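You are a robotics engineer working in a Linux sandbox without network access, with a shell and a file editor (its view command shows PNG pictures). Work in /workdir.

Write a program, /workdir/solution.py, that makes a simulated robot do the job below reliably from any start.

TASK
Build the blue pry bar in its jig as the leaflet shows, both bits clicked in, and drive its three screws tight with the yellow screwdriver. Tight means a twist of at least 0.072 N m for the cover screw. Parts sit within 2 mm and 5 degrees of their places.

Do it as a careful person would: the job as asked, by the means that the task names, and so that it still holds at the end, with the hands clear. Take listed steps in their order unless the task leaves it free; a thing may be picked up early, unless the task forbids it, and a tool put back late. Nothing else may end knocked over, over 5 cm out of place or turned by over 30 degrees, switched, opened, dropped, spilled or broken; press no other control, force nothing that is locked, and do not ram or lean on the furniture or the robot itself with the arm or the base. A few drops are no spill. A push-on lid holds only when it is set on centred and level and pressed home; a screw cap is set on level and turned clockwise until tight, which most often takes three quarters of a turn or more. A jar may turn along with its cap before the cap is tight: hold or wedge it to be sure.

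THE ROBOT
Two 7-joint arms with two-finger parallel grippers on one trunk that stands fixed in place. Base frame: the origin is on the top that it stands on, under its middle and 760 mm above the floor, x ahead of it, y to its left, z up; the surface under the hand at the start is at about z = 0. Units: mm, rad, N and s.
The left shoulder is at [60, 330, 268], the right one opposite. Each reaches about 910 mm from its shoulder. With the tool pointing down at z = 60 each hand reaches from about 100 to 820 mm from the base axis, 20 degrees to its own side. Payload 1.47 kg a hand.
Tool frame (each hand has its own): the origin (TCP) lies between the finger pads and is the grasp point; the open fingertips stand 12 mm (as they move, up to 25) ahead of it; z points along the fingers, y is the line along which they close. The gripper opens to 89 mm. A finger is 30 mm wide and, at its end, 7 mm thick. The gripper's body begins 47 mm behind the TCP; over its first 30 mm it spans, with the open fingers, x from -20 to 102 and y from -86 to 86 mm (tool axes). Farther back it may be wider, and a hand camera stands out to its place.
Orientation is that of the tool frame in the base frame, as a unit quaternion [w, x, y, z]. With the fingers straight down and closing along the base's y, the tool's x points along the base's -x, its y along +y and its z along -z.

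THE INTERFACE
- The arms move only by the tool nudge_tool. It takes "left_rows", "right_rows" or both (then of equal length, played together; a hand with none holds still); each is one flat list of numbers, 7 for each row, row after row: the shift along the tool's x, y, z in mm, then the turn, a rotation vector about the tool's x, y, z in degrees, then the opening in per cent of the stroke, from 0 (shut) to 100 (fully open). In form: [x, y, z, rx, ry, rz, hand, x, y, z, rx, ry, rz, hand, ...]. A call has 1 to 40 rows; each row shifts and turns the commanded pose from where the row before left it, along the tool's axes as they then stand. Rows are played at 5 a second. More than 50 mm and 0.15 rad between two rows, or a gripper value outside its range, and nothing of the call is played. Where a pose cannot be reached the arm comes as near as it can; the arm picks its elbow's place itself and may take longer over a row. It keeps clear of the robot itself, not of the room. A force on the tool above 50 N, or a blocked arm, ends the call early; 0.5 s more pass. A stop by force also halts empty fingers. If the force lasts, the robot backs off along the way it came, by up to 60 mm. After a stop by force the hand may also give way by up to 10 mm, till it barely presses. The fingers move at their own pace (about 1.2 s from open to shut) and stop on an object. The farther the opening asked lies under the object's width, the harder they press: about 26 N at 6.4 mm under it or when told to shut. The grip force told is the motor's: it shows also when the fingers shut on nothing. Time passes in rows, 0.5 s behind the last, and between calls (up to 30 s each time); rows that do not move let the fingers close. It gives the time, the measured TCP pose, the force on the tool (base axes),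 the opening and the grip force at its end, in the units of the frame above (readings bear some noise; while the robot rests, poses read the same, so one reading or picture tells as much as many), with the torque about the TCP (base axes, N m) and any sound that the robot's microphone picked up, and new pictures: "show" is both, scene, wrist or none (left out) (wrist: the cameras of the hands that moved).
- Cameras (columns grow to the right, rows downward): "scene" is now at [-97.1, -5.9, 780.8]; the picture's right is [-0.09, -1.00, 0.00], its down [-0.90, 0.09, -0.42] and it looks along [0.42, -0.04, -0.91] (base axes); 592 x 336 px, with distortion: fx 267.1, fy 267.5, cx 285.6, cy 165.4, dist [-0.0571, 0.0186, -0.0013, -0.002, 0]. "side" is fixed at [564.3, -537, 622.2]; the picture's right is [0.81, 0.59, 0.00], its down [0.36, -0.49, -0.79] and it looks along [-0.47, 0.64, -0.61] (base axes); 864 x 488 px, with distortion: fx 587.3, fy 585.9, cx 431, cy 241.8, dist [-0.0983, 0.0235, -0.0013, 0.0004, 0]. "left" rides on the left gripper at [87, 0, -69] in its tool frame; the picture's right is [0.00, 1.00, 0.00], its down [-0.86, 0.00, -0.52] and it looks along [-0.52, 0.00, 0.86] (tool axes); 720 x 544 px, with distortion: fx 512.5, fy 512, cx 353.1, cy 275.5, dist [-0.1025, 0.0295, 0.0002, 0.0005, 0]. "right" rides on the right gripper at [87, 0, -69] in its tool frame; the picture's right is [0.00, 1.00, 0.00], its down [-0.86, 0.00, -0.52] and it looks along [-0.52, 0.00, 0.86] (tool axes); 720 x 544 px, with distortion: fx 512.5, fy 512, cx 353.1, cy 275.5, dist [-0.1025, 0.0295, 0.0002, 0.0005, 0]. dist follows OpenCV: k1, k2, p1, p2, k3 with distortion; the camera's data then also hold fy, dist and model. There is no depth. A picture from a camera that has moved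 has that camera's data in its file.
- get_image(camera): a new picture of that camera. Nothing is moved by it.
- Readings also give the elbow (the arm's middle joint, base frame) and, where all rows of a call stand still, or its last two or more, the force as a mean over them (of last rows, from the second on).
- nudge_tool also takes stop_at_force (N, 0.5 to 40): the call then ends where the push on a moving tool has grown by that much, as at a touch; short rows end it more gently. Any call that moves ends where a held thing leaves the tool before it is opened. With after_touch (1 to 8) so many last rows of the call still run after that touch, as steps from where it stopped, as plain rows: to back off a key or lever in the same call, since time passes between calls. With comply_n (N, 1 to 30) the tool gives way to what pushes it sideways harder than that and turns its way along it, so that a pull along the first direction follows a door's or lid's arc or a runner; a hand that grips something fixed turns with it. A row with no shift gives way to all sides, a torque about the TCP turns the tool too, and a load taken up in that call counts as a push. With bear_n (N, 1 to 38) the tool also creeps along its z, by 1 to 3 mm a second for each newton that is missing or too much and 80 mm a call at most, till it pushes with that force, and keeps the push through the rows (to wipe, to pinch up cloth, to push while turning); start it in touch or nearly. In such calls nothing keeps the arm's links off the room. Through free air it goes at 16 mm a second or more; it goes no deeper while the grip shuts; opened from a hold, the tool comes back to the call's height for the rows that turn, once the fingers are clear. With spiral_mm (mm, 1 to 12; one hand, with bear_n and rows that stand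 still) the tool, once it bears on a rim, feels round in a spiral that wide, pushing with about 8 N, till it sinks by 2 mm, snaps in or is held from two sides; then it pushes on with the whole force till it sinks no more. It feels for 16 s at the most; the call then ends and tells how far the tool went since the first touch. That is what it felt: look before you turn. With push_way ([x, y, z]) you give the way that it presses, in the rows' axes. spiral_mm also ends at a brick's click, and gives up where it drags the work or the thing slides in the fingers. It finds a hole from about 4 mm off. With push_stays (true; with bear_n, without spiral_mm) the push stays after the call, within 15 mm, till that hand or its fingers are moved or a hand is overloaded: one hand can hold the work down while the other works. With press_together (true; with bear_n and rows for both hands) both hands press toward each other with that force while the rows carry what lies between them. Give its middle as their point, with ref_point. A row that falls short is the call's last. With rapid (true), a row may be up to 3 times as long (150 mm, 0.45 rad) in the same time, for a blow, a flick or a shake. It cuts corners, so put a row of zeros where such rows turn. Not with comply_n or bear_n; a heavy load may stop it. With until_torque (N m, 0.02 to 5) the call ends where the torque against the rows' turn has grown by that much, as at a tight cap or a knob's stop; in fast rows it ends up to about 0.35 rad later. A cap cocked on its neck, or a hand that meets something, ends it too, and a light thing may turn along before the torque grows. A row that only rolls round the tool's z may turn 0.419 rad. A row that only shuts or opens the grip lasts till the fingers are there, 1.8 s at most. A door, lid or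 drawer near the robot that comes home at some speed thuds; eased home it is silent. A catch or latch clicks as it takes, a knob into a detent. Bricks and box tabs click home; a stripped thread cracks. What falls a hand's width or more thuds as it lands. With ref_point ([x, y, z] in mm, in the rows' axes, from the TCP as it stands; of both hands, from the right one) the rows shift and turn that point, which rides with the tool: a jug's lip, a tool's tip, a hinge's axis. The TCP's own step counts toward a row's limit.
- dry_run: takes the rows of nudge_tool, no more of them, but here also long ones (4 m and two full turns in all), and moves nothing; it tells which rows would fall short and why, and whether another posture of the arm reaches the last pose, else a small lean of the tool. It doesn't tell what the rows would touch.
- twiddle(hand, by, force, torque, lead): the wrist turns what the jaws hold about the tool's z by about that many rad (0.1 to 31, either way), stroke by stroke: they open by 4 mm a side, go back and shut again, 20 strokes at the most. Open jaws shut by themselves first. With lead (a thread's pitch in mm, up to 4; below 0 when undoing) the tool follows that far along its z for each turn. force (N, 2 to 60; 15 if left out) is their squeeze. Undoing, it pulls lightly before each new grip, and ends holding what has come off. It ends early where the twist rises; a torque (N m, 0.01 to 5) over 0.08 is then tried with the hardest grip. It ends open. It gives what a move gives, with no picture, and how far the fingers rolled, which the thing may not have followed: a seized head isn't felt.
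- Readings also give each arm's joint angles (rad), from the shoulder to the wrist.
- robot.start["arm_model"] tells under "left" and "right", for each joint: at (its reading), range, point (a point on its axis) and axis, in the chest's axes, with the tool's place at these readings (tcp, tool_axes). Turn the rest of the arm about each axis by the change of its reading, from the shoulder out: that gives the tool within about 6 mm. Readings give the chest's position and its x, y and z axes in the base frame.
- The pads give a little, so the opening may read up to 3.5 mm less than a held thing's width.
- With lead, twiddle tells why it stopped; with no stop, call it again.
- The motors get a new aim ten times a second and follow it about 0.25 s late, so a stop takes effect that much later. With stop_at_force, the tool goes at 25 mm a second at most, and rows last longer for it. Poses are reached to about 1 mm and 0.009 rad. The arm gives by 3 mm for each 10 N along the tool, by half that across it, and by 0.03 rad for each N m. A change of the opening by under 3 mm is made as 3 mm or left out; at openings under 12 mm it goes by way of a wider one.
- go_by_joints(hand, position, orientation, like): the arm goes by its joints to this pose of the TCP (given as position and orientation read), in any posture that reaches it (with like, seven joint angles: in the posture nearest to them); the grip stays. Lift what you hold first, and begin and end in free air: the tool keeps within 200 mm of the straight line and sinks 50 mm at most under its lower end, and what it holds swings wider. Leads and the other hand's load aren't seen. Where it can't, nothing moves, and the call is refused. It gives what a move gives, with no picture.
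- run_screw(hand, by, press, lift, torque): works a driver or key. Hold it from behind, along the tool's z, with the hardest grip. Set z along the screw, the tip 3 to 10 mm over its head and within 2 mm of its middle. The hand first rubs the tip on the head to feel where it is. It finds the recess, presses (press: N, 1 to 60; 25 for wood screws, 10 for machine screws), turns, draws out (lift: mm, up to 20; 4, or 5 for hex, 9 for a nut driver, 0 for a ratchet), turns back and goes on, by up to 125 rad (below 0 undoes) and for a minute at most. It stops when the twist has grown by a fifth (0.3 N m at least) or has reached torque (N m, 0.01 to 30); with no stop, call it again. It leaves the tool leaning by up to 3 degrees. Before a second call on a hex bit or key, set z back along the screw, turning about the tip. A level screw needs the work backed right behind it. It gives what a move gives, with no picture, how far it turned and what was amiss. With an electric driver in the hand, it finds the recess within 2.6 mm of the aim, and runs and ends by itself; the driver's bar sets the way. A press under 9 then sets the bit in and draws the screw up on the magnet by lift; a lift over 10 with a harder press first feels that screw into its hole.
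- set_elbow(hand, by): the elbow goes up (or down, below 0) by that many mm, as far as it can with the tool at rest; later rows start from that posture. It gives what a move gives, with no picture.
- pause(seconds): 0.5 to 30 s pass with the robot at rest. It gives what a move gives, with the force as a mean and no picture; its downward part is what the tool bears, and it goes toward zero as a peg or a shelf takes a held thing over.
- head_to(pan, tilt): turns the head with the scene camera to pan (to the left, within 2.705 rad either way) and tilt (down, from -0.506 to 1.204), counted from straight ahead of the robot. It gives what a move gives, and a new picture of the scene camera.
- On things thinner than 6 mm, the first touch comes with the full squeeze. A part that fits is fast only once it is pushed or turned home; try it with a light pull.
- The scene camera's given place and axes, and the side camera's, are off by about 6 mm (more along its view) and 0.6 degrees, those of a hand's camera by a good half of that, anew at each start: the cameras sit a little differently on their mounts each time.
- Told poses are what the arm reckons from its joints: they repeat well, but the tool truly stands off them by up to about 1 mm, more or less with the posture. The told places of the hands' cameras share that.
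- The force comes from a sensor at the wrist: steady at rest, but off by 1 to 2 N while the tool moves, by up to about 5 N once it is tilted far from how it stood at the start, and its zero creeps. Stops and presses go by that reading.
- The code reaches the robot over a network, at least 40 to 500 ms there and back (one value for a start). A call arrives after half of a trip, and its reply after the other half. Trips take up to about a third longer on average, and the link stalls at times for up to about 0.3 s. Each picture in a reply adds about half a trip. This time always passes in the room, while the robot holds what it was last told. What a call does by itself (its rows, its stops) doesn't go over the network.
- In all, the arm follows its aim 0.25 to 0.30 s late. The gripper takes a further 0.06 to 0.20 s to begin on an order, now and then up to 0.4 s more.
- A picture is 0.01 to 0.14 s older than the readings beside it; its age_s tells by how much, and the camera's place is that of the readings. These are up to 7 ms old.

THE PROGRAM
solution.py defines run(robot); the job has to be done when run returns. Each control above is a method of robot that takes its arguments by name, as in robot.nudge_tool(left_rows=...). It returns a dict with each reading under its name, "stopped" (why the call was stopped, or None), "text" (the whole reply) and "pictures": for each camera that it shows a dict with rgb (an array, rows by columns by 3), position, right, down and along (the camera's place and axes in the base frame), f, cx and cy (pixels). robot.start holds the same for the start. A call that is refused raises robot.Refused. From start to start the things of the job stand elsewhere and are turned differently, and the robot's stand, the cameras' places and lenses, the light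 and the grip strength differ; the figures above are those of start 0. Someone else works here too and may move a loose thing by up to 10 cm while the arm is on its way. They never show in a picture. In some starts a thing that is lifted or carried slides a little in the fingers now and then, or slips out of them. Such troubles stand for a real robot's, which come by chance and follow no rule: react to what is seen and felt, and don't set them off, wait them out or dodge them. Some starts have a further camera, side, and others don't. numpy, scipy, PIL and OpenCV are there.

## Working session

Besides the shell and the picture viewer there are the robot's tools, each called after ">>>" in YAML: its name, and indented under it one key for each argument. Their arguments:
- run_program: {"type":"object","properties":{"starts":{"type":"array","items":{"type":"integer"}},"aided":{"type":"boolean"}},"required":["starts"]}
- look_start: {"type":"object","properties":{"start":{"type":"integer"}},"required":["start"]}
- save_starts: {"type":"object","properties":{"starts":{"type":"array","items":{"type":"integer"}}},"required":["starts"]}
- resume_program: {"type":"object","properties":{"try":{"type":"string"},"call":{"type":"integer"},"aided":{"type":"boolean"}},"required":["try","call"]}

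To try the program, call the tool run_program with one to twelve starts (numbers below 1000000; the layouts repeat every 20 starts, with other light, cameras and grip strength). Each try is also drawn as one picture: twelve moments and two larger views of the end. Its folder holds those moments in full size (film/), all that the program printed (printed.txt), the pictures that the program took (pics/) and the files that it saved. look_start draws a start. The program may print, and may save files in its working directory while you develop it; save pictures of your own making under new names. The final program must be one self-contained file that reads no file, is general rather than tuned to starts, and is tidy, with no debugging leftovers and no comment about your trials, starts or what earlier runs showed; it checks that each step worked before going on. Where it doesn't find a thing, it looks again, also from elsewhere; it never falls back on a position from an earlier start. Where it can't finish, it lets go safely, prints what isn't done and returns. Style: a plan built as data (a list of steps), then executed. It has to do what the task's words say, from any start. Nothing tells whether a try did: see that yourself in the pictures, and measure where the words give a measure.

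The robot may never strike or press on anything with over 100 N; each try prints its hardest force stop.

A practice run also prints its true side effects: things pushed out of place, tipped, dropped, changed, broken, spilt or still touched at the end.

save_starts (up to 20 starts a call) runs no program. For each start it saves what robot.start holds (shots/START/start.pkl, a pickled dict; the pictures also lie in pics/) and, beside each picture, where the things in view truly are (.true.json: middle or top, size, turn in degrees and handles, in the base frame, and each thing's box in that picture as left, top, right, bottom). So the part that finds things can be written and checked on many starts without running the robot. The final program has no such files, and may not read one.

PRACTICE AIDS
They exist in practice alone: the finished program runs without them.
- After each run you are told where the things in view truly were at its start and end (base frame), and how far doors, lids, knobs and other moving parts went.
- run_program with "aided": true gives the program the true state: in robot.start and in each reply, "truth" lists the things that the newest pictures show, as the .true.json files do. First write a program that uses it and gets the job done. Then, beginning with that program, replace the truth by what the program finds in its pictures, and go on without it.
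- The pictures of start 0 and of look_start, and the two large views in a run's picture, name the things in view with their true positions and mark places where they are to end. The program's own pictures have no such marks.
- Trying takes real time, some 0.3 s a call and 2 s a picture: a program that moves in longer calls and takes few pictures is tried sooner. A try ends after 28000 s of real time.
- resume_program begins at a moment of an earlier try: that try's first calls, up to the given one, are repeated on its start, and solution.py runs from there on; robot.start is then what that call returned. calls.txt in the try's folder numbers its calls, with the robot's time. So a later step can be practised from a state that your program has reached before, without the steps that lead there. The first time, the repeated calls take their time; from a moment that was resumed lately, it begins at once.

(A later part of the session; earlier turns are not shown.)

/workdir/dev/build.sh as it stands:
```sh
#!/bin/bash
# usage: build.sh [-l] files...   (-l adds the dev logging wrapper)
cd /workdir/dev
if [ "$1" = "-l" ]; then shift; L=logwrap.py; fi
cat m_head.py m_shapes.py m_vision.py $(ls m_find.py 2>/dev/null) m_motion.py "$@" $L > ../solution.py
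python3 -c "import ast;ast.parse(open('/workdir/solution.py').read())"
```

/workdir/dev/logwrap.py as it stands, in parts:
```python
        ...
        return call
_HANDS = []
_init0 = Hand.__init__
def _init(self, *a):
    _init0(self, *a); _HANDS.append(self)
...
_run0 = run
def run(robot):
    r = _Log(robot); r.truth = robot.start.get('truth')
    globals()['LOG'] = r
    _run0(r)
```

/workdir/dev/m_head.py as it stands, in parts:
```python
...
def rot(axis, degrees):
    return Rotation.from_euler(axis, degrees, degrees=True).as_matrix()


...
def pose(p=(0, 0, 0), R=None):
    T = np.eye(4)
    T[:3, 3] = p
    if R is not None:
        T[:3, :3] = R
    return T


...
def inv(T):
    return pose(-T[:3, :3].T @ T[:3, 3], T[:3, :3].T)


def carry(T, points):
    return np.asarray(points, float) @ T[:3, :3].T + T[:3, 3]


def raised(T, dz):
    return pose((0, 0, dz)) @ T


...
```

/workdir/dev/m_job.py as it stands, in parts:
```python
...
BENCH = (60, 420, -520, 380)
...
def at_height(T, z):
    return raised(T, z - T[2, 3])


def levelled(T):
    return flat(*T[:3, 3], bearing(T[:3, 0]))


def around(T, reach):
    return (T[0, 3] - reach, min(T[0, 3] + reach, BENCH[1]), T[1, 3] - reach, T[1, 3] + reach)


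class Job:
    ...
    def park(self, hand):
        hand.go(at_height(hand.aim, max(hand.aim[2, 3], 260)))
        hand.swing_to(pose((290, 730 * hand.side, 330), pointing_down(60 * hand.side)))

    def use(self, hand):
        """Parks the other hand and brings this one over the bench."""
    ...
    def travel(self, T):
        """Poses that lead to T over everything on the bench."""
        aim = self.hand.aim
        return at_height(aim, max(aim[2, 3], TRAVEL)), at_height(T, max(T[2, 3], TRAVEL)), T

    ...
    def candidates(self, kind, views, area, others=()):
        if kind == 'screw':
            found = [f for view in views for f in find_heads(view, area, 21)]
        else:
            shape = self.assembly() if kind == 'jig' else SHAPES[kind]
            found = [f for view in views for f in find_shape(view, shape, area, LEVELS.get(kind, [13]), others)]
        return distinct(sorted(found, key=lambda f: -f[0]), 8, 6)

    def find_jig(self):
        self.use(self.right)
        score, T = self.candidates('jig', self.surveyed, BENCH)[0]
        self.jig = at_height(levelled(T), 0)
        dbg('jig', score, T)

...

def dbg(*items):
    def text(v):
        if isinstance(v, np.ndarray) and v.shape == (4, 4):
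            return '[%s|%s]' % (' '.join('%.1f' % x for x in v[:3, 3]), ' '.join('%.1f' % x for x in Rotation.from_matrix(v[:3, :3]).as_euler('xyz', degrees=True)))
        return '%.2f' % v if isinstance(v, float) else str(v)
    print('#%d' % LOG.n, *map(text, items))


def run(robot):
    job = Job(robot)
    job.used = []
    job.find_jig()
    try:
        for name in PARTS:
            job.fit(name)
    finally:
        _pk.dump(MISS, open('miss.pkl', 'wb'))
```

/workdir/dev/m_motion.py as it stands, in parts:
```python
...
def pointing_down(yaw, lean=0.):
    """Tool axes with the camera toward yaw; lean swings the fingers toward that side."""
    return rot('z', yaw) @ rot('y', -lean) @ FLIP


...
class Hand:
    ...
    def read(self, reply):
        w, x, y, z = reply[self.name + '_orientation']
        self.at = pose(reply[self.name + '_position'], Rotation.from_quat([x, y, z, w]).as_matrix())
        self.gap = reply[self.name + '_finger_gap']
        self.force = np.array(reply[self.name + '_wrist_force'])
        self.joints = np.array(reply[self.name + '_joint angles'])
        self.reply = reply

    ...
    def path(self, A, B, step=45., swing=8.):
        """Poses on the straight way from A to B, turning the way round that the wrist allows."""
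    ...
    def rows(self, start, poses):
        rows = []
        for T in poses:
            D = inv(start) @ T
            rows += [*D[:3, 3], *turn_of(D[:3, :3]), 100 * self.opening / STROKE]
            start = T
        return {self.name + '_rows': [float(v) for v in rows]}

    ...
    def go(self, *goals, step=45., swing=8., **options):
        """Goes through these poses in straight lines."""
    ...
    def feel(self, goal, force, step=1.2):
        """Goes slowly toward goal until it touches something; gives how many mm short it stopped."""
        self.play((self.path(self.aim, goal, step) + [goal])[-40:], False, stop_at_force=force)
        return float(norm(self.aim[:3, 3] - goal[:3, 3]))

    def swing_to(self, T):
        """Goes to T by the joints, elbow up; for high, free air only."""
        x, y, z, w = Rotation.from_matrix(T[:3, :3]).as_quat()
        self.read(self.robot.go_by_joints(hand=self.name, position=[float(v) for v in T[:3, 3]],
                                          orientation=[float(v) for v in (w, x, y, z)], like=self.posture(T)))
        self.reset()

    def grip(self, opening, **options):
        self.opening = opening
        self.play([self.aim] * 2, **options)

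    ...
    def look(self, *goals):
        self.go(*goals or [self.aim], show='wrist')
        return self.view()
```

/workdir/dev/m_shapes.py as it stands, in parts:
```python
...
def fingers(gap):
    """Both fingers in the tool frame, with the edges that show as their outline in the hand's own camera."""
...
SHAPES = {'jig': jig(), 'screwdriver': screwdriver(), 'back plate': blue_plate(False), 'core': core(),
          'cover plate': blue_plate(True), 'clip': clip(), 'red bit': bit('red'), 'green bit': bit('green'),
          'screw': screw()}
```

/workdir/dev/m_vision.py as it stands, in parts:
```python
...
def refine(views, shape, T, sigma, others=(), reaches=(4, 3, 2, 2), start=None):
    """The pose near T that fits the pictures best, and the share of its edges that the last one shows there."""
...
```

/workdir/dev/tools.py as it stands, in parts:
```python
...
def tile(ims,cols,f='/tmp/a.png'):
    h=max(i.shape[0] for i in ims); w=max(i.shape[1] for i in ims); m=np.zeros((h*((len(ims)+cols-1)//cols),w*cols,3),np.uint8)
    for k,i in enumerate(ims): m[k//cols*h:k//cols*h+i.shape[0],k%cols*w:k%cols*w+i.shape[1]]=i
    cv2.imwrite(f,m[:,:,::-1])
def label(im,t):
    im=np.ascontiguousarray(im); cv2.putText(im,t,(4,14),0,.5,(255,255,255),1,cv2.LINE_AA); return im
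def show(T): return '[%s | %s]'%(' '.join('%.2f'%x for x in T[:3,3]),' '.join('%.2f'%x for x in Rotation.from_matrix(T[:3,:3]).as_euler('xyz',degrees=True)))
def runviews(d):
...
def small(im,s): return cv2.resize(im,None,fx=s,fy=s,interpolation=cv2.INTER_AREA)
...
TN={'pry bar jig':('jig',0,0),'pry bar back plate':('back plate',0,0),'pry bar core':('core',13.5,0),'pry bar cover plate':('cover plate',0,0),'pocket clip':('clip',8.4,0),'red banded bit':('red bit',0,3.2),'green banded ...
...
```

```bash
cd /workdir; for s in 33; do grep -E "touch|press|truth|short|gripped|second|hover" runs/014_start$s/printed.txt | sed 's/stopped in.*got//; s/ , tilt.*//' | cut -c1-80 | head -50; echo; done; sed -n '/^#47 /,/^#50 /p' runs/014_start33/replies.txt | grep -v -E "^left|chest|head pan|elbow|joint|orient" | cut -c1-200
```

```text
#10   second 0.88 [237.2 117.4 16.2|-0.2 0.2 -84.4]
#13   gripped 0.00 22.10 [0.1 0.2 0.2] [-0.0 0.6 -0.5|-0.1 -0.1 0.0]
#16   hover off [-0.4 -0.3 0.3|0.2 -0.0 0.1]
#17   short 0.88 [-0.1 -0.6  2. ]  [0.1 0.1 0.1|0.2 -0.0 0.1]
#22   second 0.86 [278.7 129.0 16.0|0.0 0.1 -84.4]
#25   gripped 0.00 22.10 [0.  0.2 0. ] [-0.2 0.4 -0.8|-0.4 0.1 -0.1]
#28   hover off [0.1 -0.5 -0.0|0.0 -0.0 -0.2]
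#29   short 1.25 [ 0.2  0.3 -1. ]  [0.2 -0.2 -0.2|0.1 -0.1 -0.1]
#34   second 0.74 [194.3 129.3 20.4|-0.0 0.0 -84.8]
#37   gripped 0.00 5.60 [-0.3  0.4  1.7] [-0.2 -0.3 -0.4|-0.0 -0.2 0.3]
#40   hover off [0.1 -0.5 0.6|0.0 -0.0 0.1]
#41   short 0.00 [-0.2  0.2  1.9] None [0.7 -0.1 0.9|0.0 -0.0 0.1]
#48   touch 0.00 [0.  0.2 1. ] [0.2 0.6 3.4|0.2 0.0 0.0]
#49   press [-1.1  0.   3.1] [0.5 0.3 4.5|0.2 0.0 0.0]
#50   press [-0.4 -0.4  3.6] [0.7 0.4 5.8|0.2 0.0 0.0]
#51   press [-0.6 -1.2  5.1] [0.6 0.2 6.5|0.2 0.0 0.0]
#52   press [-1.4 -1.7  6.8] [0.6 0.2 6.5|0.2 0.0 0.0]
#53   press [-3.2 -3.4 12.1] [0.8 0.3 6.8|0.2 0.0 0.0]
#54   press [-4.3 -1.8 14.3] [0.8 0.4 6.9|0.1 0.1 0.0]
#55   press [-5.3 -2.9 17.6] [0.9 0.5 6.9|0.1 0.1 0.0]
#56   press [-3.9 -4.2 19.5] [1.1 0.4 7.0|0.1 0.1 0.0]
#57   press [-7.1 -4.3 23.5] [1.5 0.7 6.9|0.2 0.2 0.0]
#58   press [-6.6 -7.5 28.9] [1.8 0.7 7.0|0.1 0.1 0.0]
#60   truth [([235.0, -146.0, 30.0], [27.0, 34.0])]
#62   second 0.67 [197.4 97.4 19.7|0.1 0.1 95.3]
#65   gripped 0.00 6.40 [0.2 0.  0.4] [0.6 -0.7 -0.3|-0.0 -0.2 -0.2]
#68   hover off [0.2 -0.4 0.4|-0.1 0.2 0.1]
#69   short 0.00 [-1.   0.6  1. ] None [0.5 -0.6 1.3|-0.1 0.2 0.1]
#76   touch 0.00 [0.5 1.1 2. ] [0.5 0.4 2.9|0.2 0.0 -0.0]
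#77   press [-0.3  0.4  3.1] [0.4 -0.0 4.7|0.3 0.0 -0.0]
#78   press [-0.3  0.8  4.2] [0.6 -0.1 5.8|0.3 0.0 -0.0]
#79   press [-1.1 -0.3  6.6] [0.6 -0.1 5.9|0.2 -0.1 -0.0]
#80   press [-2.1 -1.1  9.6] [0.7 -0.0 6.1|0.2 -0.1 -0.0]
#81   press [-3.3 -2.1 12.9] [0.8 -0.0 6.2|0.2 -0.1 -0.0]
#82   press [-5.3  0.1 15.3] [0.7 0.1 6.3|0.3 0.0 -0.0]
#83   press [-7.  -1.5 21.4] [0.8 0.3 6.0|0.4 -0.1 -0.0]
#84   press [-8.2 -2.7 24.9] [0.8 0.4 6.1|0.4 -0.1 -0.0]
#85   press [-9.5 -3.2 27.7] [0.9 0.5 6.1|0.4 -0.1 -0.0]
#86   press [-10.6  -4.   30.9] [1.1 0.7 6.2|0.5 -0.2 -0.0]
#88   truth [([235.0, -176.0, 30.0], [27.0, 34.0])]
#90   second 0.86 [321.2 125.8 14.9|0.3 0.3 -84.5]
#93   gripped 0.00 22.10 [-0.1  0.   0.1] [-0.1 0.2 -0.4|-0.2 -0.1 0.0]
#96   hover off [0.1 -0.3 0.6|-0.0 -0.1 -0.1]
#97   short 1.10 [-0.2  0.   0.3]  [-0.2 -0.2 -2.1|-0.0 -0.1 -0.1]
#102   second 0.71 [188.4 190.1 14.9|0.0 -0.3 -84.6]
#105   gripped 0.00 10.90 [-0.5  0.3  2. ] [-0.5 0.2 -0.2|0.1 0.2 0.2]
#108   hover off [0.1 0.3 -0.1|-0.1 -0.2 -0.1]
#109   short 0.00 [0.  0.2 0.3] None [0.1 0.3 1.0|-0.1 -0.2 -0.1]
#114   second 0.32 [202.4 35.5 9.7|0.0 -0.0 90.0]
#117   gripped 0.00 8.80 [ 0.3 -0.1  0.2] [-0.4 -0.9 -0.0|-0.2 0.1 0.2]

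#47 nudge_tool {'right_rows': '2 rows, last [0.0, 0.0, 0.0, 0.0, 0.0, 0.0, 0.0]'}
time_s: 97.9
right_position: [234.6, -145.1, 69.2]
right_wrist_force: [0.0, 0.5, 0.2]
right_wrist_torque: [-0.08, -0.01, 0.0]
right_finger_gap: 0.0
right_grip_force: 22.5
#48 nudge_tool {'right_rows': '9 rows, last [0.0, 0.0, 0.0, 0.0, -0.0, -0.0, 0.0]', 'stop_at_force': 3}
time_s: 100.5
right_position: [235.1, -144.9, 60.5]
right_wrist_force: [0.0, 0.2, 1.0]
right_wrist_torque: [0.01, -0.02, 0.0]
right_finger_gap: 0.0
right_grip_force: 22.3
#49 nudge_tool {'right_rows': '3 rows, last [0.0, 0.0, 0.0, 0.0, 0.0, 0.0, 0.0]'}
time_s: 101.8
right_position: [234.8, -144.6, 59.4]
right_wrist_force: [-1.1, 0.0, 3.1]
right_mean force: [-0.89, 0.0, 3.22]
right_wrist_torque: [0.01, 0.03, 0.01]
right_finger_gap: 0.0
right_grip_force: 22.0
#50 nudge_tool {'right_rows': '3 rows, last [0.0, 0.0, 0.0, 0.0, 0.0, 0.0, 0.0]'}
```

View /tmp/a.png

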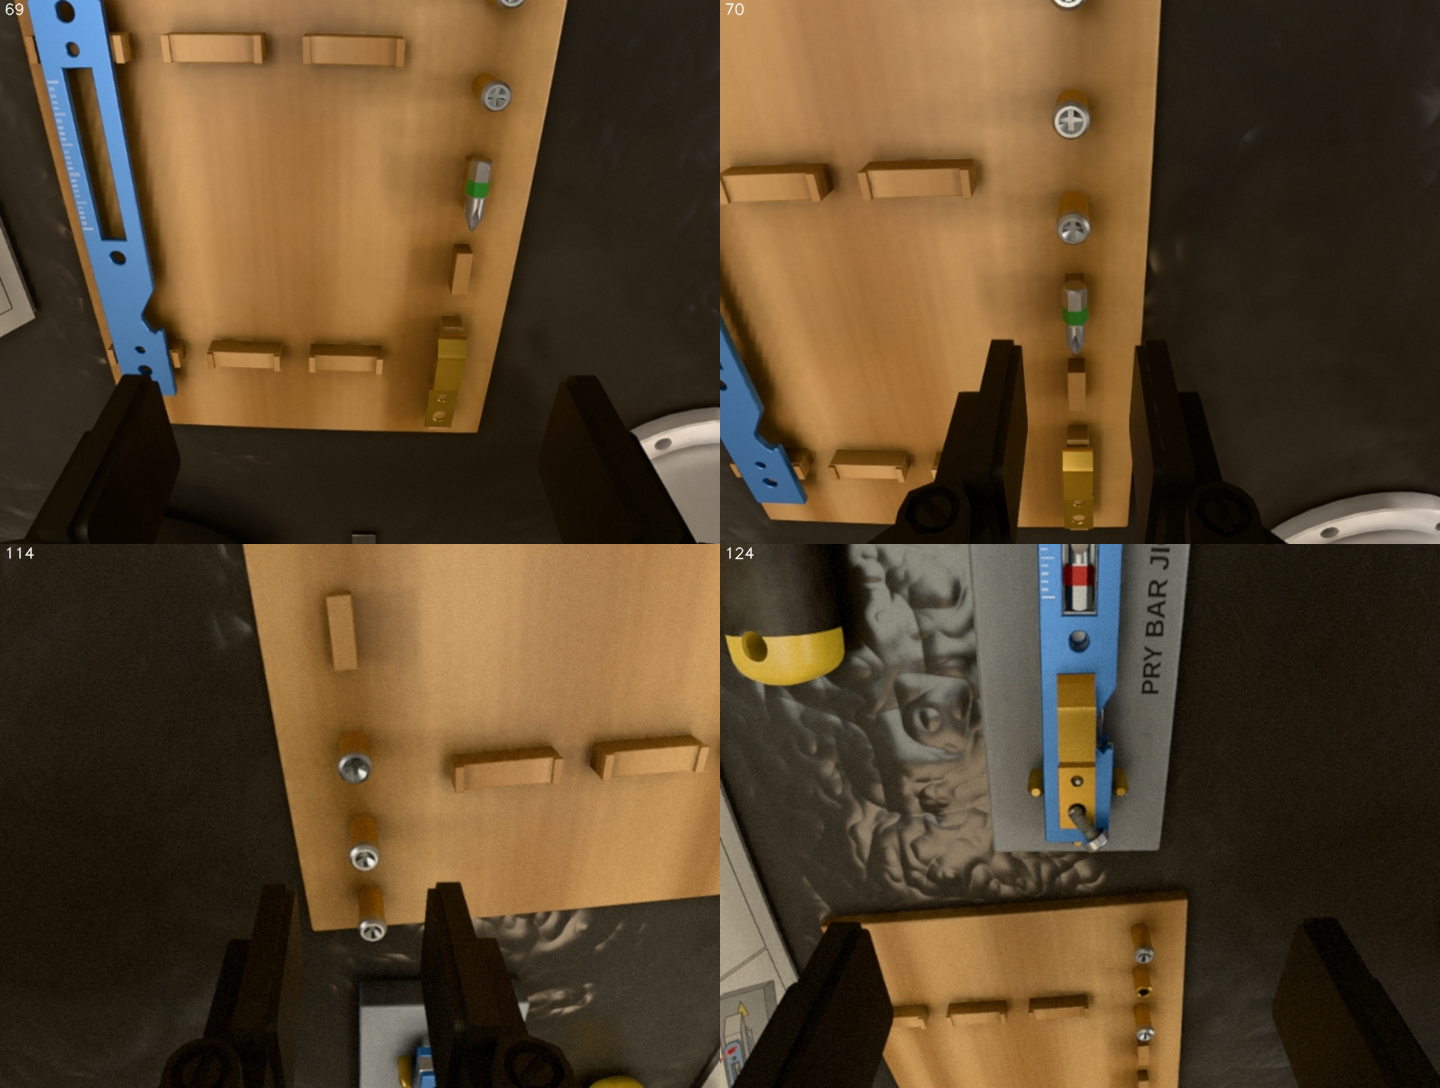

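```bash
cd /workdir; cat runs/014_start*/replies.txt | grep -v -E "^(left|right)_|^#|^time|^chest|^head|joints allow" | cut -c1-200 | sed 's/row [0-9]*/row N/' | sort | uniq -c; cat > /tmp/v.py <<'E'
exec(open('/workdir/dev/tools.py').read())
for d in ('13','33','7'):
  V={v.n:v for v in runviews('runs/014_start'+d)}
  for n in (39,40,42,44,60,70,72,88,100,112,136):
    if n in V: print(d,n,[(t['name'][:6]+t['name'][-3:],t['centre'][2],t['foot_top_z'],t['tilt']) for t in V[n].reply['truth'] if t['name'] in TN and t['centre'][1]<-50 and 'jig' not in t['name'] and 'back' not in t['name']])
E
python3 /tmp/v.py;  grep -E "touch|press|truth|short|gripped|second|hover" runs/014_start13/printed.txt | sed 's/stopped in.*got//; s/ , tilt.*//' | cut -c1-80 | sed -n 9,34p
```

```text
      5 heard: snap
      1 stopped in row N (left hand): the held thing left the tool; the commanded pose is now the measured one
     11 stopped in row N (right hand): the force on the tool changed by as much as was asked; the commanded pose now lies on the row's line, as far along as the tool got
13 39 [('pry baore', 29.0, [26.0, 32.0], 0), ('red babit', 75.0, [72.0, 79.0], 6)]
13 40 [('pry baore', 29.0, [26.0, 32.0], 0), ('red babit', 40.0, [37.0, 44.0], 6)]
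13 42 [('pry baore', 29.0, [26.0, 32.0], 0), ('red babit', 35.0, [31.0, 38.0], 7)]
13 44 [('pry baore', 29.0, [26.0, 32.0], 0), ('red babit', 35.0, [31.0, 38.0], 7)]
13 60 [('pry baore', 29.0, [26.0, 32.0], 0), ('red babit', 30.0, [27.0, 34.0], 1)]
13 70 [('pry baore', 29.0, [26.0, 32.0], 0), ('red babit', 30.0, [27.0, 34.0], 1), ('green bit', 34.0, [31.0, 38.0], 7)]
13 72 [('pry baore', 29.0, [26.0, 32.0], 0), ('red babit', 30.0, [27.0, 34.0], 1), ('green bit', 34.0, [31.0, 38.0], 7)]
13 88 [('pry baore', 29.0, [26.0, 32.0], 0), ('red babit', 30.0, [27.0, 34.0], 1), ('green bit', 30.0, [27.0, 34.0], 1)]
13 100 [('pry baore', 29.0, [26.0, 32.0], 0), ('pry baate', 33.0, [32.0, 35.0], 0), ('red babit', 30.0, [27.0, 34.0], 1), ('green bit', 30.0, [27.0, 34.0], 1)]
13 112 [('pry baore', 29.0, [26.0, 32.0], 0), ('pry baate', 33.0, [32.0, 35.0], 0), ('pocketlip', 38.0, [35.0, 41.0], 0), ('red babit', 30.0, [27.0, 34.0], 1), ('green bit', 30.0, [27.0, 34.0], 1)]
13 136 [('pry baore', 29.0, [26.0, 32.0], 0), ('pry baate', 33.0, [32.0, 35.0], 0), ('pocketlip', 38.0, [35.0, 41.0], 0), ('red babit', 30.0, [27.0, 34.0], 1), ('green bit', 30.0, [27.0, 34.0], 1)]
33 39 [('pry baore', 29.0, [26.0, 32.0], 0), ('red babit', 73.0, [70.0, 77.0], 3)]
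33 40 [('pry baore', 29.0, [26.0, 32.0], 0), ('red babit', 39.0, [35.0, 43.0], 3)]
33 42 [('pry baore', 29.0, [26.0, 32.0], 0), ('red babit', 33.0, [30.0, 37.0], 2)]
33 44 [('pry baore', 29.0, [26.0, 32.0], 0), ('red babit', 33.0, [30.0, 37.0], 2)]
33 60 [('pry baore', 29.0, [26.0, 32.0], 0), ('red babit', 30.0, [27.0, 34.0], 1)]
33 70 [('pry baore', 29.0, [26.0, 32.0], 0), ('red babit', 30.0, [27.0, 34.0], 1), ('green bit', 34.0, [30.0, 39.0], 23)]
33 72 [('pry baore', 29.0, [26.0, 32.0], 0), ('red babit', 30.0, [27.0, 34.0], 1), ('green bit', 34.0, [30.0, 39.0], 23)]
33 88 [('pry baore', 29.0, [26.0, 32.0], 0), ('red babit', 30.0, [27.0, 34.0], 1), ('green bit', 30.0, [27.0, 34.0], 1)]
33 100 [('pry baore', 29.0, [26.0, 32.0], 0), ('pry baate', 33.0, [32.0, 35.0], 0), ('red babit', 30.0, [27.0, 34.0], 1), ('green bit', 30.0, [27.0, 34.0], 1)]
33 112 [('pry baore', 29.0, [26.0, 32.0], 0), ('pry baate', 33.0, [32.0, 35.0], 0), ('pocketlip', 38.0, [35.0, 41.0], 0), ('red babit', 30.0, [27.0, 34.0], 1), ('green bit', 30.0, [27.0, 34.0], 1)]
33 136 [('pry baore', 29.0, [26.0, 32.0], 0), ('pry baate', 33.0, [32.0, 35.0], 0), ('pocketlip', 38.0, [35.0, 41.0], 0), ('red babit', 31.0, [27.0, 34.0], 1), ('green bit', 31.0, [27.0, 34.0], 1), ('cover rew', 38.0, [31.0, 45.0], 79), ('cover rew', 34.0, [26.0, 42.0], 0)]
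7 39 [('pry baore', 29.0, [26.0, 32.0], 0), ('red babit', 75.0, [72.0, 78.0], 1)]
7 40 [('pry baore', 29.0, [26.0, 32.0], 0), ('red babit', 41.0, [37.0, 44.0], 0)]
7 42 [('pry baore', 29.0, [26.0, 32.0], 0), ('red babit', 34.0, [31.0, 38.0], 0)]
7 44 [('pry baore', 29.0, [26.0, 32.0], 0), ('red babit', 34.0, [31.0, 38.0], 0)]
7 60 [('pry baore', 29.0, [26.0, 32.0], 0), ('red babit', 30.0, [27.0, 34.0], 1)]
7 70 [('pry baore', 29.0, [26.0, 32.0], 0), ('red babit', 30.0, [27.0, 34.0], 1)]
#34   second 0.72 [194.9 129.7 19.8|-0.1 0.0 -85.6]
#37   gripped 0.00 6.80 [ 0.1  0.1 -0.3] [-0.0 0.7 -0.4|0.1 0.1 0.0]
#40   hover off [-0.8 -0.3 -0.1|-0.3 -0.0 0.1]
#41   short 0.00 [0.2 0.3 0.5] None [-0.4 0.2 0.6|-0.2 0.0 -0.1]
#48   touch 0.00 [-0.5 -0.1  1.4] [0.4 0.2 3.2|0.1 -0.1 -0.1]
#49   press [-0.7 -0.5  2.3] [0.4 0.3 3.4|0.1 -0.1 -0.1]
#50   press [-0.8  1.1  2.5] [0.3 1.2 4.8|0.0 0.0 -0.1]
#51   press [ 0.9 -1.5  3.2] [0.4 0.9 5.8|0.0 -0.2 -0.1]
#52   press [-1.1  0.   6. ] [0.3 1.0 6.2|-0.0 0.2 -0.1]
#53   press [-1.  -3.2 10.2] [0.6 0.8 6.4|0.1 -0.1 -0.1]
#54   press [-3. -2. 13.] [0.6 0.8 6.5|0.1 0.1 0.0]
#55   press [-4.1 -2.8 15.9] [0.7 0.9 6.6|0.1 0.1 0.0]
#56   press [-5.1 -3.7 19.1] [0.8 1.0 6.7|0.1 0.1 0.0]
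#57   press [-7.  -5.3 25.3] [1.3 1.1 7.0|0.2 0.1 0.0]
#58   press [-7.9 -6.1 27.8] [1.7 1.2 7.0|0.2 0.1 0.0]
#60   truth [([235.0, -145.0, 30.0], [27.0, 34.0])]
#62   second 0.76 [197.6 98.1 19.8|0.1 0.1 94.8]
#65   gripped 0.00 7.20 [ 0.  -0.2 -0.1] [0.2 -0.4 -0.5|0.1 0.1 -0.2]
#68   hover off [0.2 -0.5 0.6|-0.2 -0.2 -0.1]
#69   short 0.41 [ 0.1 -0.1  0.3]  [0.2 0.2 0.6|-0.2 -0.2 -0.1]
#76   touch 0.00 [0.1 0.3 1.5] [0.7 0.4 2.5|-0.0 -0.2 -0.1]
#77   press [-0.3 -0.1  2.8] [0.5 0.4 3.8|-0.0 -0.2 -0.1]
#78   press [-0.3  0.   2.6] [0.4 0.5 4.9|-0.0 -0.2 -0.1]
#79   press [-0.5 -0.1  3.5] [0.6 0.4 5.7|-0.0 -0.2 -0.1]
#80   press [-2.3 -1.9  8.8] [0.7 0.5 6.0|0.1 -0.2 -0.1]
#81   press [-1.4 -2.9 11.1] [0.8 0.4 6.1|-0.1 -0.2 -0.1]
```

```bash
cd /workdir
python3 - <<'E'
p='/workdir/dev/m_job.py'; s=open(p).read()
a=s.index("def dbg("); b=s.index("def run(robot)")
dbg=s[a:b]; s=s[:a]+s[b:]
open(p,'w').write(s)
p='/workdir/dev/logwrap.py'; s=open(p).read()
dbg=dbg.replace("    print('#%d' % LOG.n, *map(text, items))","    print('#%d' % LOG.n, *map(text, items), file=_DBG, flush=True)")
s=s.replace("_HANDS = []\n","_HANDS = []\n_DBG = open('dbg.txt', 'w')\n"+dbg)
s=s.replace("    _run0(r)\n","    try:\n        _run0(r)\n    except Exception as e:\n        import traceback\n        dbg(traceback.format_exc()); print('CRASH', repr(e)[:200])\n")
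open(p,'w').write(s)
E
cat > dev/x_hand.py <<'E'

def run(robot):
    job = Job(robot)
    left, right = job.left, job.right
    job.find_jig()
    job.use(left)
    shape = SHAPES['screwdriver']
    score, T = job.candidates('screwdriver', job.surveyed, BENCH)[0]
    dbg('driver', score, T)
    grasp = pose((84, 0, 14), pointing_down(0))
    T = at_height(levelled(T), 16)
    first = left.look(*job.travel(at_height(T @ grasp @ pose((-30, -30, 0)), 150)))
    score, T = job.candidates('screwdriver', [first], around(T, 250))[0]
    dbg('first', score, T)
    left.opening = 52
    second = left.look(raised(at_height(levelled(T), 16) @ grasp @ pose((-50, 0, 0)), 50))
    T, share = refine([first, second], shape, T, (3, 3, 3, .01, 3, 3))
    dbg('second', share, T)
    lying = T
    left.go(raised(levelled(T) @ grasp, 50), raised(levelled(T) @ grasp, 20))
    dbg('short', left.feel(levelled(T) @ grasp, 4))
    held = inv(left.at) @ T
    left.grip(0, free=False, show='wrist')
    dbg('gripped', left.gap, left.force, held)
    view = left.look(raised(left.aim, 60))
    T, share = refine([view], shape, view.tool @ held, (2, 1, 2, .01, 3, 1))
    dbg('held', share, inv(view.tool) @ T, left.gap, left.force)
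    held = inv(view.tool) @ T
    offer = pose((240, 20, 150), pointing_down(80, -45))
    left.go(at_height(left.aim, 150), pose(offer[:3, 3], pointing_down(80)), offer)
    dbg('offer', left.joints, left.reply['left_elbow'])
    driver = left.at @ held
    take = driver @ pose((32, 0, 0), rot('y', 90) @ rot('z', 180))
    dbg('take', take, take[:3, 0], take[:3, 2])
    right.swing_to(pose((270, -230, 300), pointing_down(80)))
    right.opening = 60
    back = take @ pose((0, 0, -75))
    view = right.look(back)
    dbg('back', right.joints, right.reply['right_elbow'])
    T, share = refine([view], shape, driver, (2, 2, 2, .01, 1, 1), [(fingers(left.gap), left.at)], (8, 5, 3, 2, 2))
    dbg('seen', share, inv(driver) @ T)
    dbg(robot.dry_run(**right.rows(right.aim, right.path(back, take @ pose((0, 0, 15)), 5)))['text'])
    view = right.look(take @ pose((0, 0, -30)))
    T, share = refine([view], shape, driver, (2, 2, 2, .01, 1, 1), [(fingers(left.gap), left.at)], (8, 5, 3, 2, 2))
    dbg('seen', share, inv(driver) @ T)
    dbg('short', right.feel(take, 4, 3), right.reply['stopped'])
    mine = inv(right.at) @ driver
    right.grip(0, free=False, show='both')
    dbg('both', right.gap, right.force, right.reply['left_wrist_force'])
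    left.grip(55, free=False)
    left.go(left.aim @ pose((0, 0, -60)), step=15)
    view = right.look()
    T, share = refine([view], shape, view.tool @ mine, (2, 2, 2, .01, 1, 1), (), (8, 5, 3, 2, 2))
    dbg('mine', share, inv(view.tool) @ T, carry(inv(view.tool) @ T, (203.5, 0, 0)), right.gap)
    job.park(left)
    view = right.look(pose((240, -60, 260), pointing_down(80)))
    T, share = refine([view], shape, view.tool @ mine, (2, 2, 2, .01, 1, 1), (), (8, 5, 3, 2, 2))
    dbg('mine', share, inv(view.tool) @ T, carry(inv(view.tool) @ T, (203.5, 0, 0)), right.gap)
E
dev/build.sh -l m_job.py x_hand.py
```

```text
(no output)
```

>>> run_program:
  starts: [13]
  aided: true

```text
start 13: the program ran to its end; ended at 81 s after 35 calls; force stops 0; side effects: pb driver is still touched; picture: runs/015_start13/film.png
truly, at the start (base frame, mm): pry bar jig middle [235.0, -150.0, 15.0], turned -90.0 degrees; pry bar back plate middle [238.0, 118.0, 24.0], turned -85.0 degrees; pry bar core middle [280.0, 116.0, 19.0], turned -85.0 degrees; pry bar cover plate middle [321.0, 126.0, 17.0], turned -85.0 degrees; pocket clip middle [190.0, 183.0, 19.0], turned -85.0 degrees; red banded bit middle [195.0, 129.0, 19.0], turned -85.0 degrees; green banded bit middle [197.0, 98.0, 19.0], turned -85.0 degrees; cover screw middle [200.0, 65.0, 18.0], turned -85.0 degrees; cover screw middle [203.0, 37.0, 18.0], turned -85.0 degrees; cover screw middle [206.0, 9.0, 18.0], turned -85.0 degrees; pry bar leaflet middle [475.0, -50.0, 133.0], turned -90.0 degrees; steel parts dish middle [360.0, 355.0, 21.0], turned -90.0 degrees; parts board middle [259.0, 114.0, 11.0], turned -85.0 degrees; cross screwdriver middle [327.0, -213.0, 15.0], turned -91.0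 degrees; wallet middle [660.0, 120.0, 9.0], turned -83.0 degrees; vernier calliper middle [219.0, 402.0, 3.0], turned -90.0 degrees
truly, at the end (base frame, mm): pry bar jig middle [235.0, -150.0, 15.0], turned -90.0 degrees; pry bar back plate middle [238.0, 118.0, 24.0], turned -85.0 degrees; pry bar core middle [280.0, 116.0, 19.0], turned -85.0 degrees; pry bar cover plate middle [321.0, 126.0, 17.0], turned -85.0 degrees; pocket clip middle [190.0, 183.0, 19.0], turned -85.0 degrees; red banded bit middle [195.0, 129.0, 19.0], turned -85.0 degrees; green banded bit middle [197.0, 98.0, 19.0], turned -85.0 degrees; cover screw middle [200.0, 65.0, 18.0], turned -85.0 degrees; cover screw middle [203.0, 37.0, 18.0], turned -85.0 degrees; cover screw middle [206.0, 9.0, 18.0], turned -85.0 degrees; cross screwdriver middle [240.0, -57.0, 188.0], turned 94.0 degrees; pry bar leaflet middle [475.0, -50.0, 133.0], turned -90.0 degrees; parts board middle [259.0, 114.0, 11.0], turned -85.0 degrees; pry bar cover plate middle [424.0, 558.0, 26.0], turned -94.0 degrees; pocket pry bar middle [423.0, 546.0, 22.0], turned -94.0 degrees; kitchen scale middle [405.0, 546.0, 9.0], turned -90.0 degrees
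truly, parts that move: calliper slide slides from 0 (shut) to 100 (open) mm: -0 at the start, -0 to -0 on the way, -0 at the end; surface cleaner bottle trigger turns from 0 (shut) to 20 (open) degrees: -0 at the start, -0 to -0 on the way, -0 at the end
```

```bash
cd /workdir; cut -c1-330 runs/015_start13/dbg.txt; cat > /tmp/v.py <<'E'
exec(open('/workdir/dev/tools.py').read())
V=[v for v in runviews('runs/015_start13') if v.n>16]
print([(v.n,v.hand) for v in V])
tile([label(small(v.rgb,.62),'%d %s'%(v.n,v.hand)) for v in V],3)
E
python3 /tmp/v.py
```

```text
#8 calibrated right 0.74 [1.9 5.2 2.6|-0.0 -0.0 0.0]
#8 jig 0.93 [233.3 -152.0 0.3|-0.9 -0.3 -90.0]
#16 calibrated left 0.97 [0.7 2.6 -5.8|0.0 0.0 -0.0]
#16 driver 0.86 [329.3 -107.6 14.7|-0.0 0.2 -91.7]
#17 first 0.53 [326.6 -109.6 15.5|0.1 0.4 -90.1]
#18 second 0.37 [327.0 -109.1 16.7|0.0 2.5 -90.5]
#20 short 0.00
#21 gripped 29.10 [0.3 0.8 0.2] [-84.4 0.4 13.9|179.6 -2.5 0.1]
#22 held 0.52 [-84.5 0.1 14.3|179.6 -2.3 0.1] 29.10 [-0.3  0.2 -1. ]
#23 offer [ 1.716 -0.796 -1.107  2.993 -0.01   0.175  2.025] [133.9, 514.0, 490.0]
#23 take [231.4 -27.2 175.7|179.7 -42.9 80.3] [0.12277392 0.72183344 0.68108961] [ 0.11981702  0.67048067 -0.73218819]
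#25 back [ 0.81  -1.201 -0.009  3.107  0.635  0.681 -0.984] [-115.0, -514.1, 423.1]
#25 seen 0.55 [-0.3 -0.2 1.4|-0.0 -0.0 0.2]
#26 every row is in reach
#27 seen 0.46 [0.5 -0.7 0.4|0.0 0.3 0.4]
#28 short 0.00 None
#29 both 33.20 [ 1.4 -0.7 -0.1] [-1.4, 0.7, -0.7]
#32 mine 0.61 [0.2 -0.2 -31.7|-122.8 -89.8 -57.3] [  0.62135006  -0.92783611 171.7583592 ] 33.20
#35 mine 0.60 [0.2 -0.1 -31.7|-107.8 -89.7 -72.3] [  0.53698207  -1.01171092 171.80765649] 33.20
[(17, 'left'), (18, 'left'), (21, 'left'), (22, 'left'), (25, 'right'), (27, 'right'), (29, 'right'), (32, 'right'), (35, 'right')]
```

View /tmp/a.png

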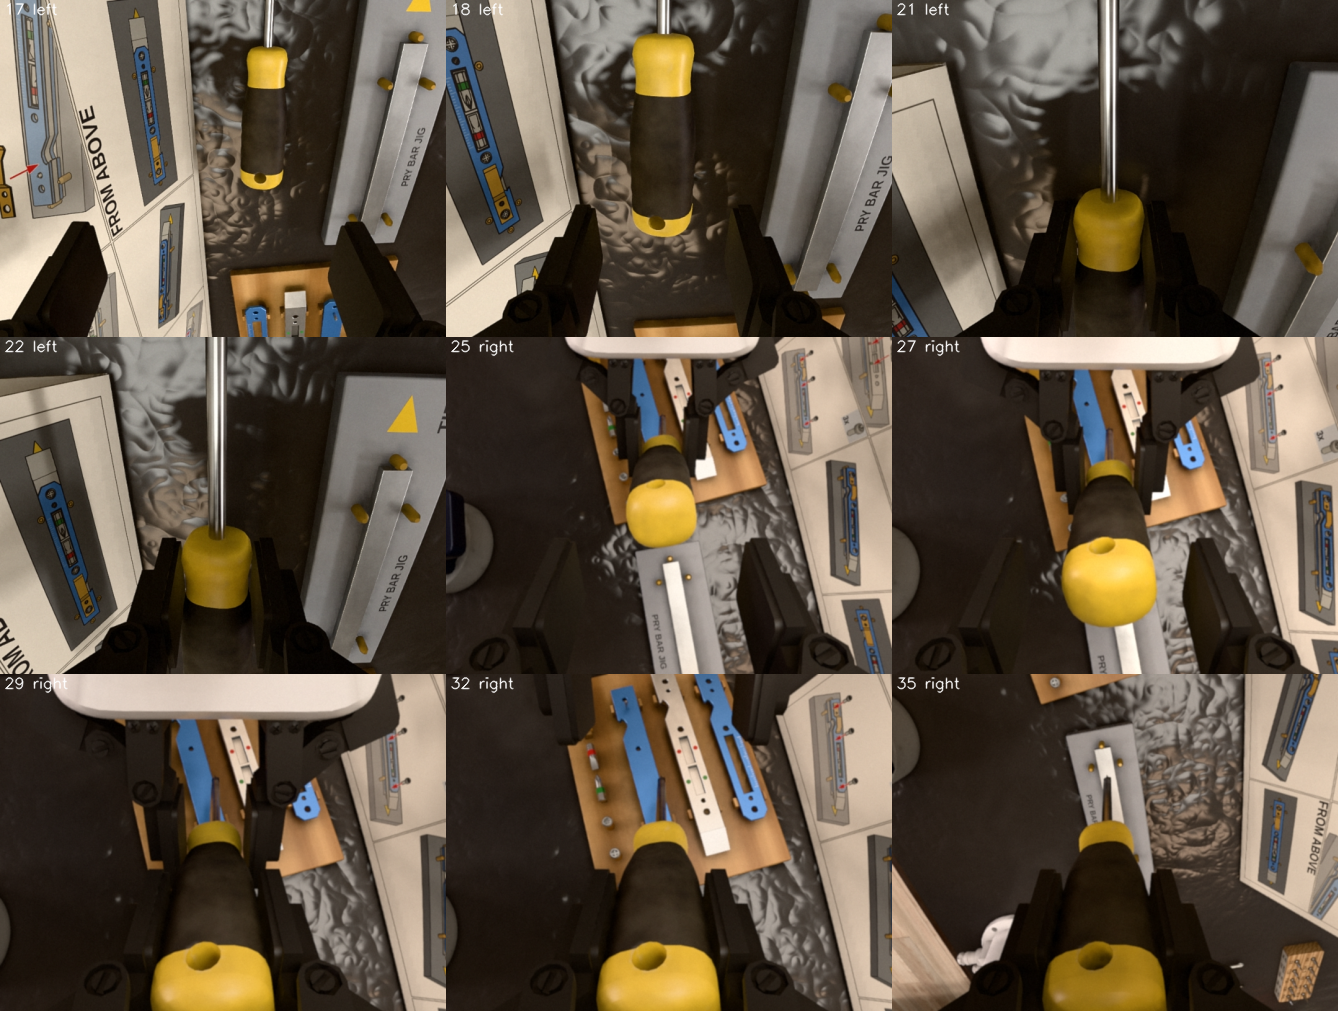

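View /workdir/runs/015_start13/film.png

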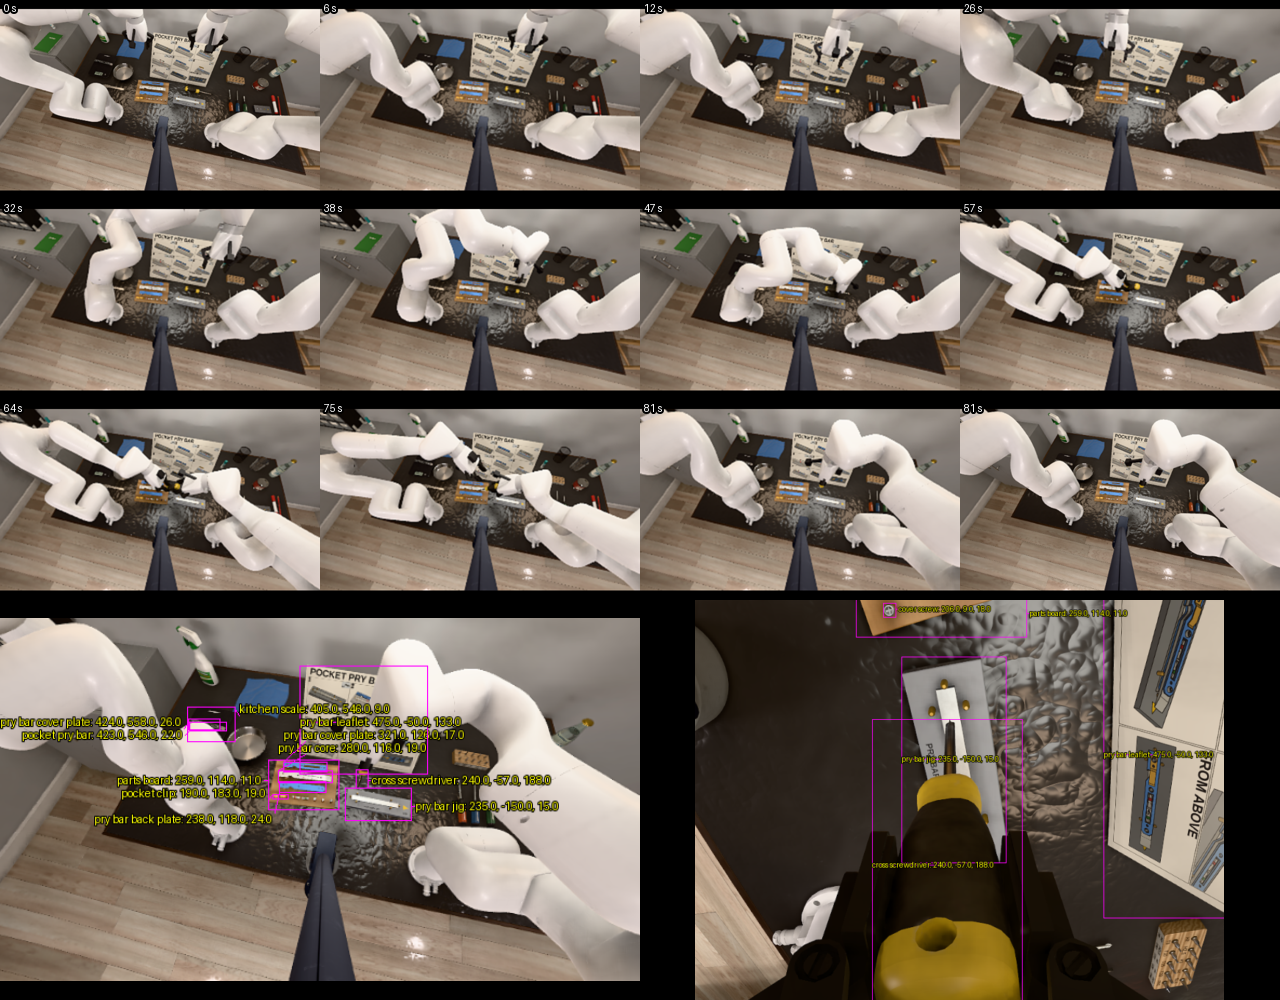

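```bash
cd /workdir; cat > /tmp/v.py <<'E'
exec(open('/workdir/dev/tools.py').read())
V={v.n:v for v in runviews('runs/015_start13')}
for n in (18,22,25,29,32,35): print(n,[t for t in V[n].reply['truth'] if t['name']=='cross screwdriver' and t['size'][0]>190 or 'cross screwdriver'==t['name'] and t['centre'][2]>50], show(V[n].tool))
z=lambda im,s,g=.7: cv2.resize((255*(im/255.)**g).astype(np.uint8),None,fx=s,fy=s,interpolation=cv2.INTER_CUBIC)
tile([z(V[27].rgb[180:490,240:460],2.4),z(V[35].rgb[130:440,240:460],2.4),z(V[18].rgb[30:402,220:484],2)],3)
E
python3 /tmp/v.py
```

```text
18 [{'name': 'cross screwdriver', 'centre': [327.0, -213.0, 15.0], 'size': [204.0, 34.0, 31.0], 'yaw': -91.0, 'tilt': 0, 'foot_top_z': [0.0, 31.0], 'handles': [[328.0, -157.0, 15.0]]}] [326.80 -143.10 79.90 | -179.68 0.00 -90.32]
22 [{'name': 'cross screwdriver', 'centre': [326.0, -213.0, 75.0], 'size': [204.0, 34.0, 31.0], 'yaw': -90.0, 'tilt': 1, 'foot_top_z': [59.0, 91.0], 'handles': [[327.0, -156.0, 75.0]]}] [325.90 -193.20 90.50 | -179.92 -0.08 -90.32]
25 [{'name': 'cross screwdriver', 'centre': [241.0, 23.0, 125.0], 'size': [204.0, 34.0, 31.0], 'yaw': 80.0, 'tilt': 45, 'foot_top_z': [42.0, 209.0], 'handles': [[234.0, -16.0, 165.0]]}] [223.00 -77.00 231.40 | 179.84 -42.98 80.21]
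29 [{'name': 'cross screwdriver', 'centre': [240.0, 23.0, 125.0], 'size': [204.0, 34.0, 31.0], 'yaw': 80.0, 'tilt': 46, 'foot_top_z': [41.0, 209.0], 'handles': [[233.0, -16.0, 165.0]]}] [231.60 -27.30 175.80 | 179.83 -43.05 80.04]
32 [{'name': 'cross screwdriver', 'centre': [239.0, 24.0, 125.0], 'size': [204.0, 34.0, 31.0], 'yaw': 80.0, 'tilt': 46, 'foot_top_z': [41.0, 209.0], 'handles': [[233.0, -16.0, 165.0]]}] [231.00 -27.10 176.00 | 179.94 -42.90 80.17]
35 [{'name': 'cross screwdriver', 'centre': [240.0, -57.0, 188.0], 'size': [204.0, 34.0, 31.0], 'yaw': 94.0, 'tilt': 88, 'foot_top_z': [86.0, 291.0], 'handles': [[240.0, -59.0, 245.0]]}] [239.80 -60.40 260.60 | -179.91 -0.07 79.61]
```

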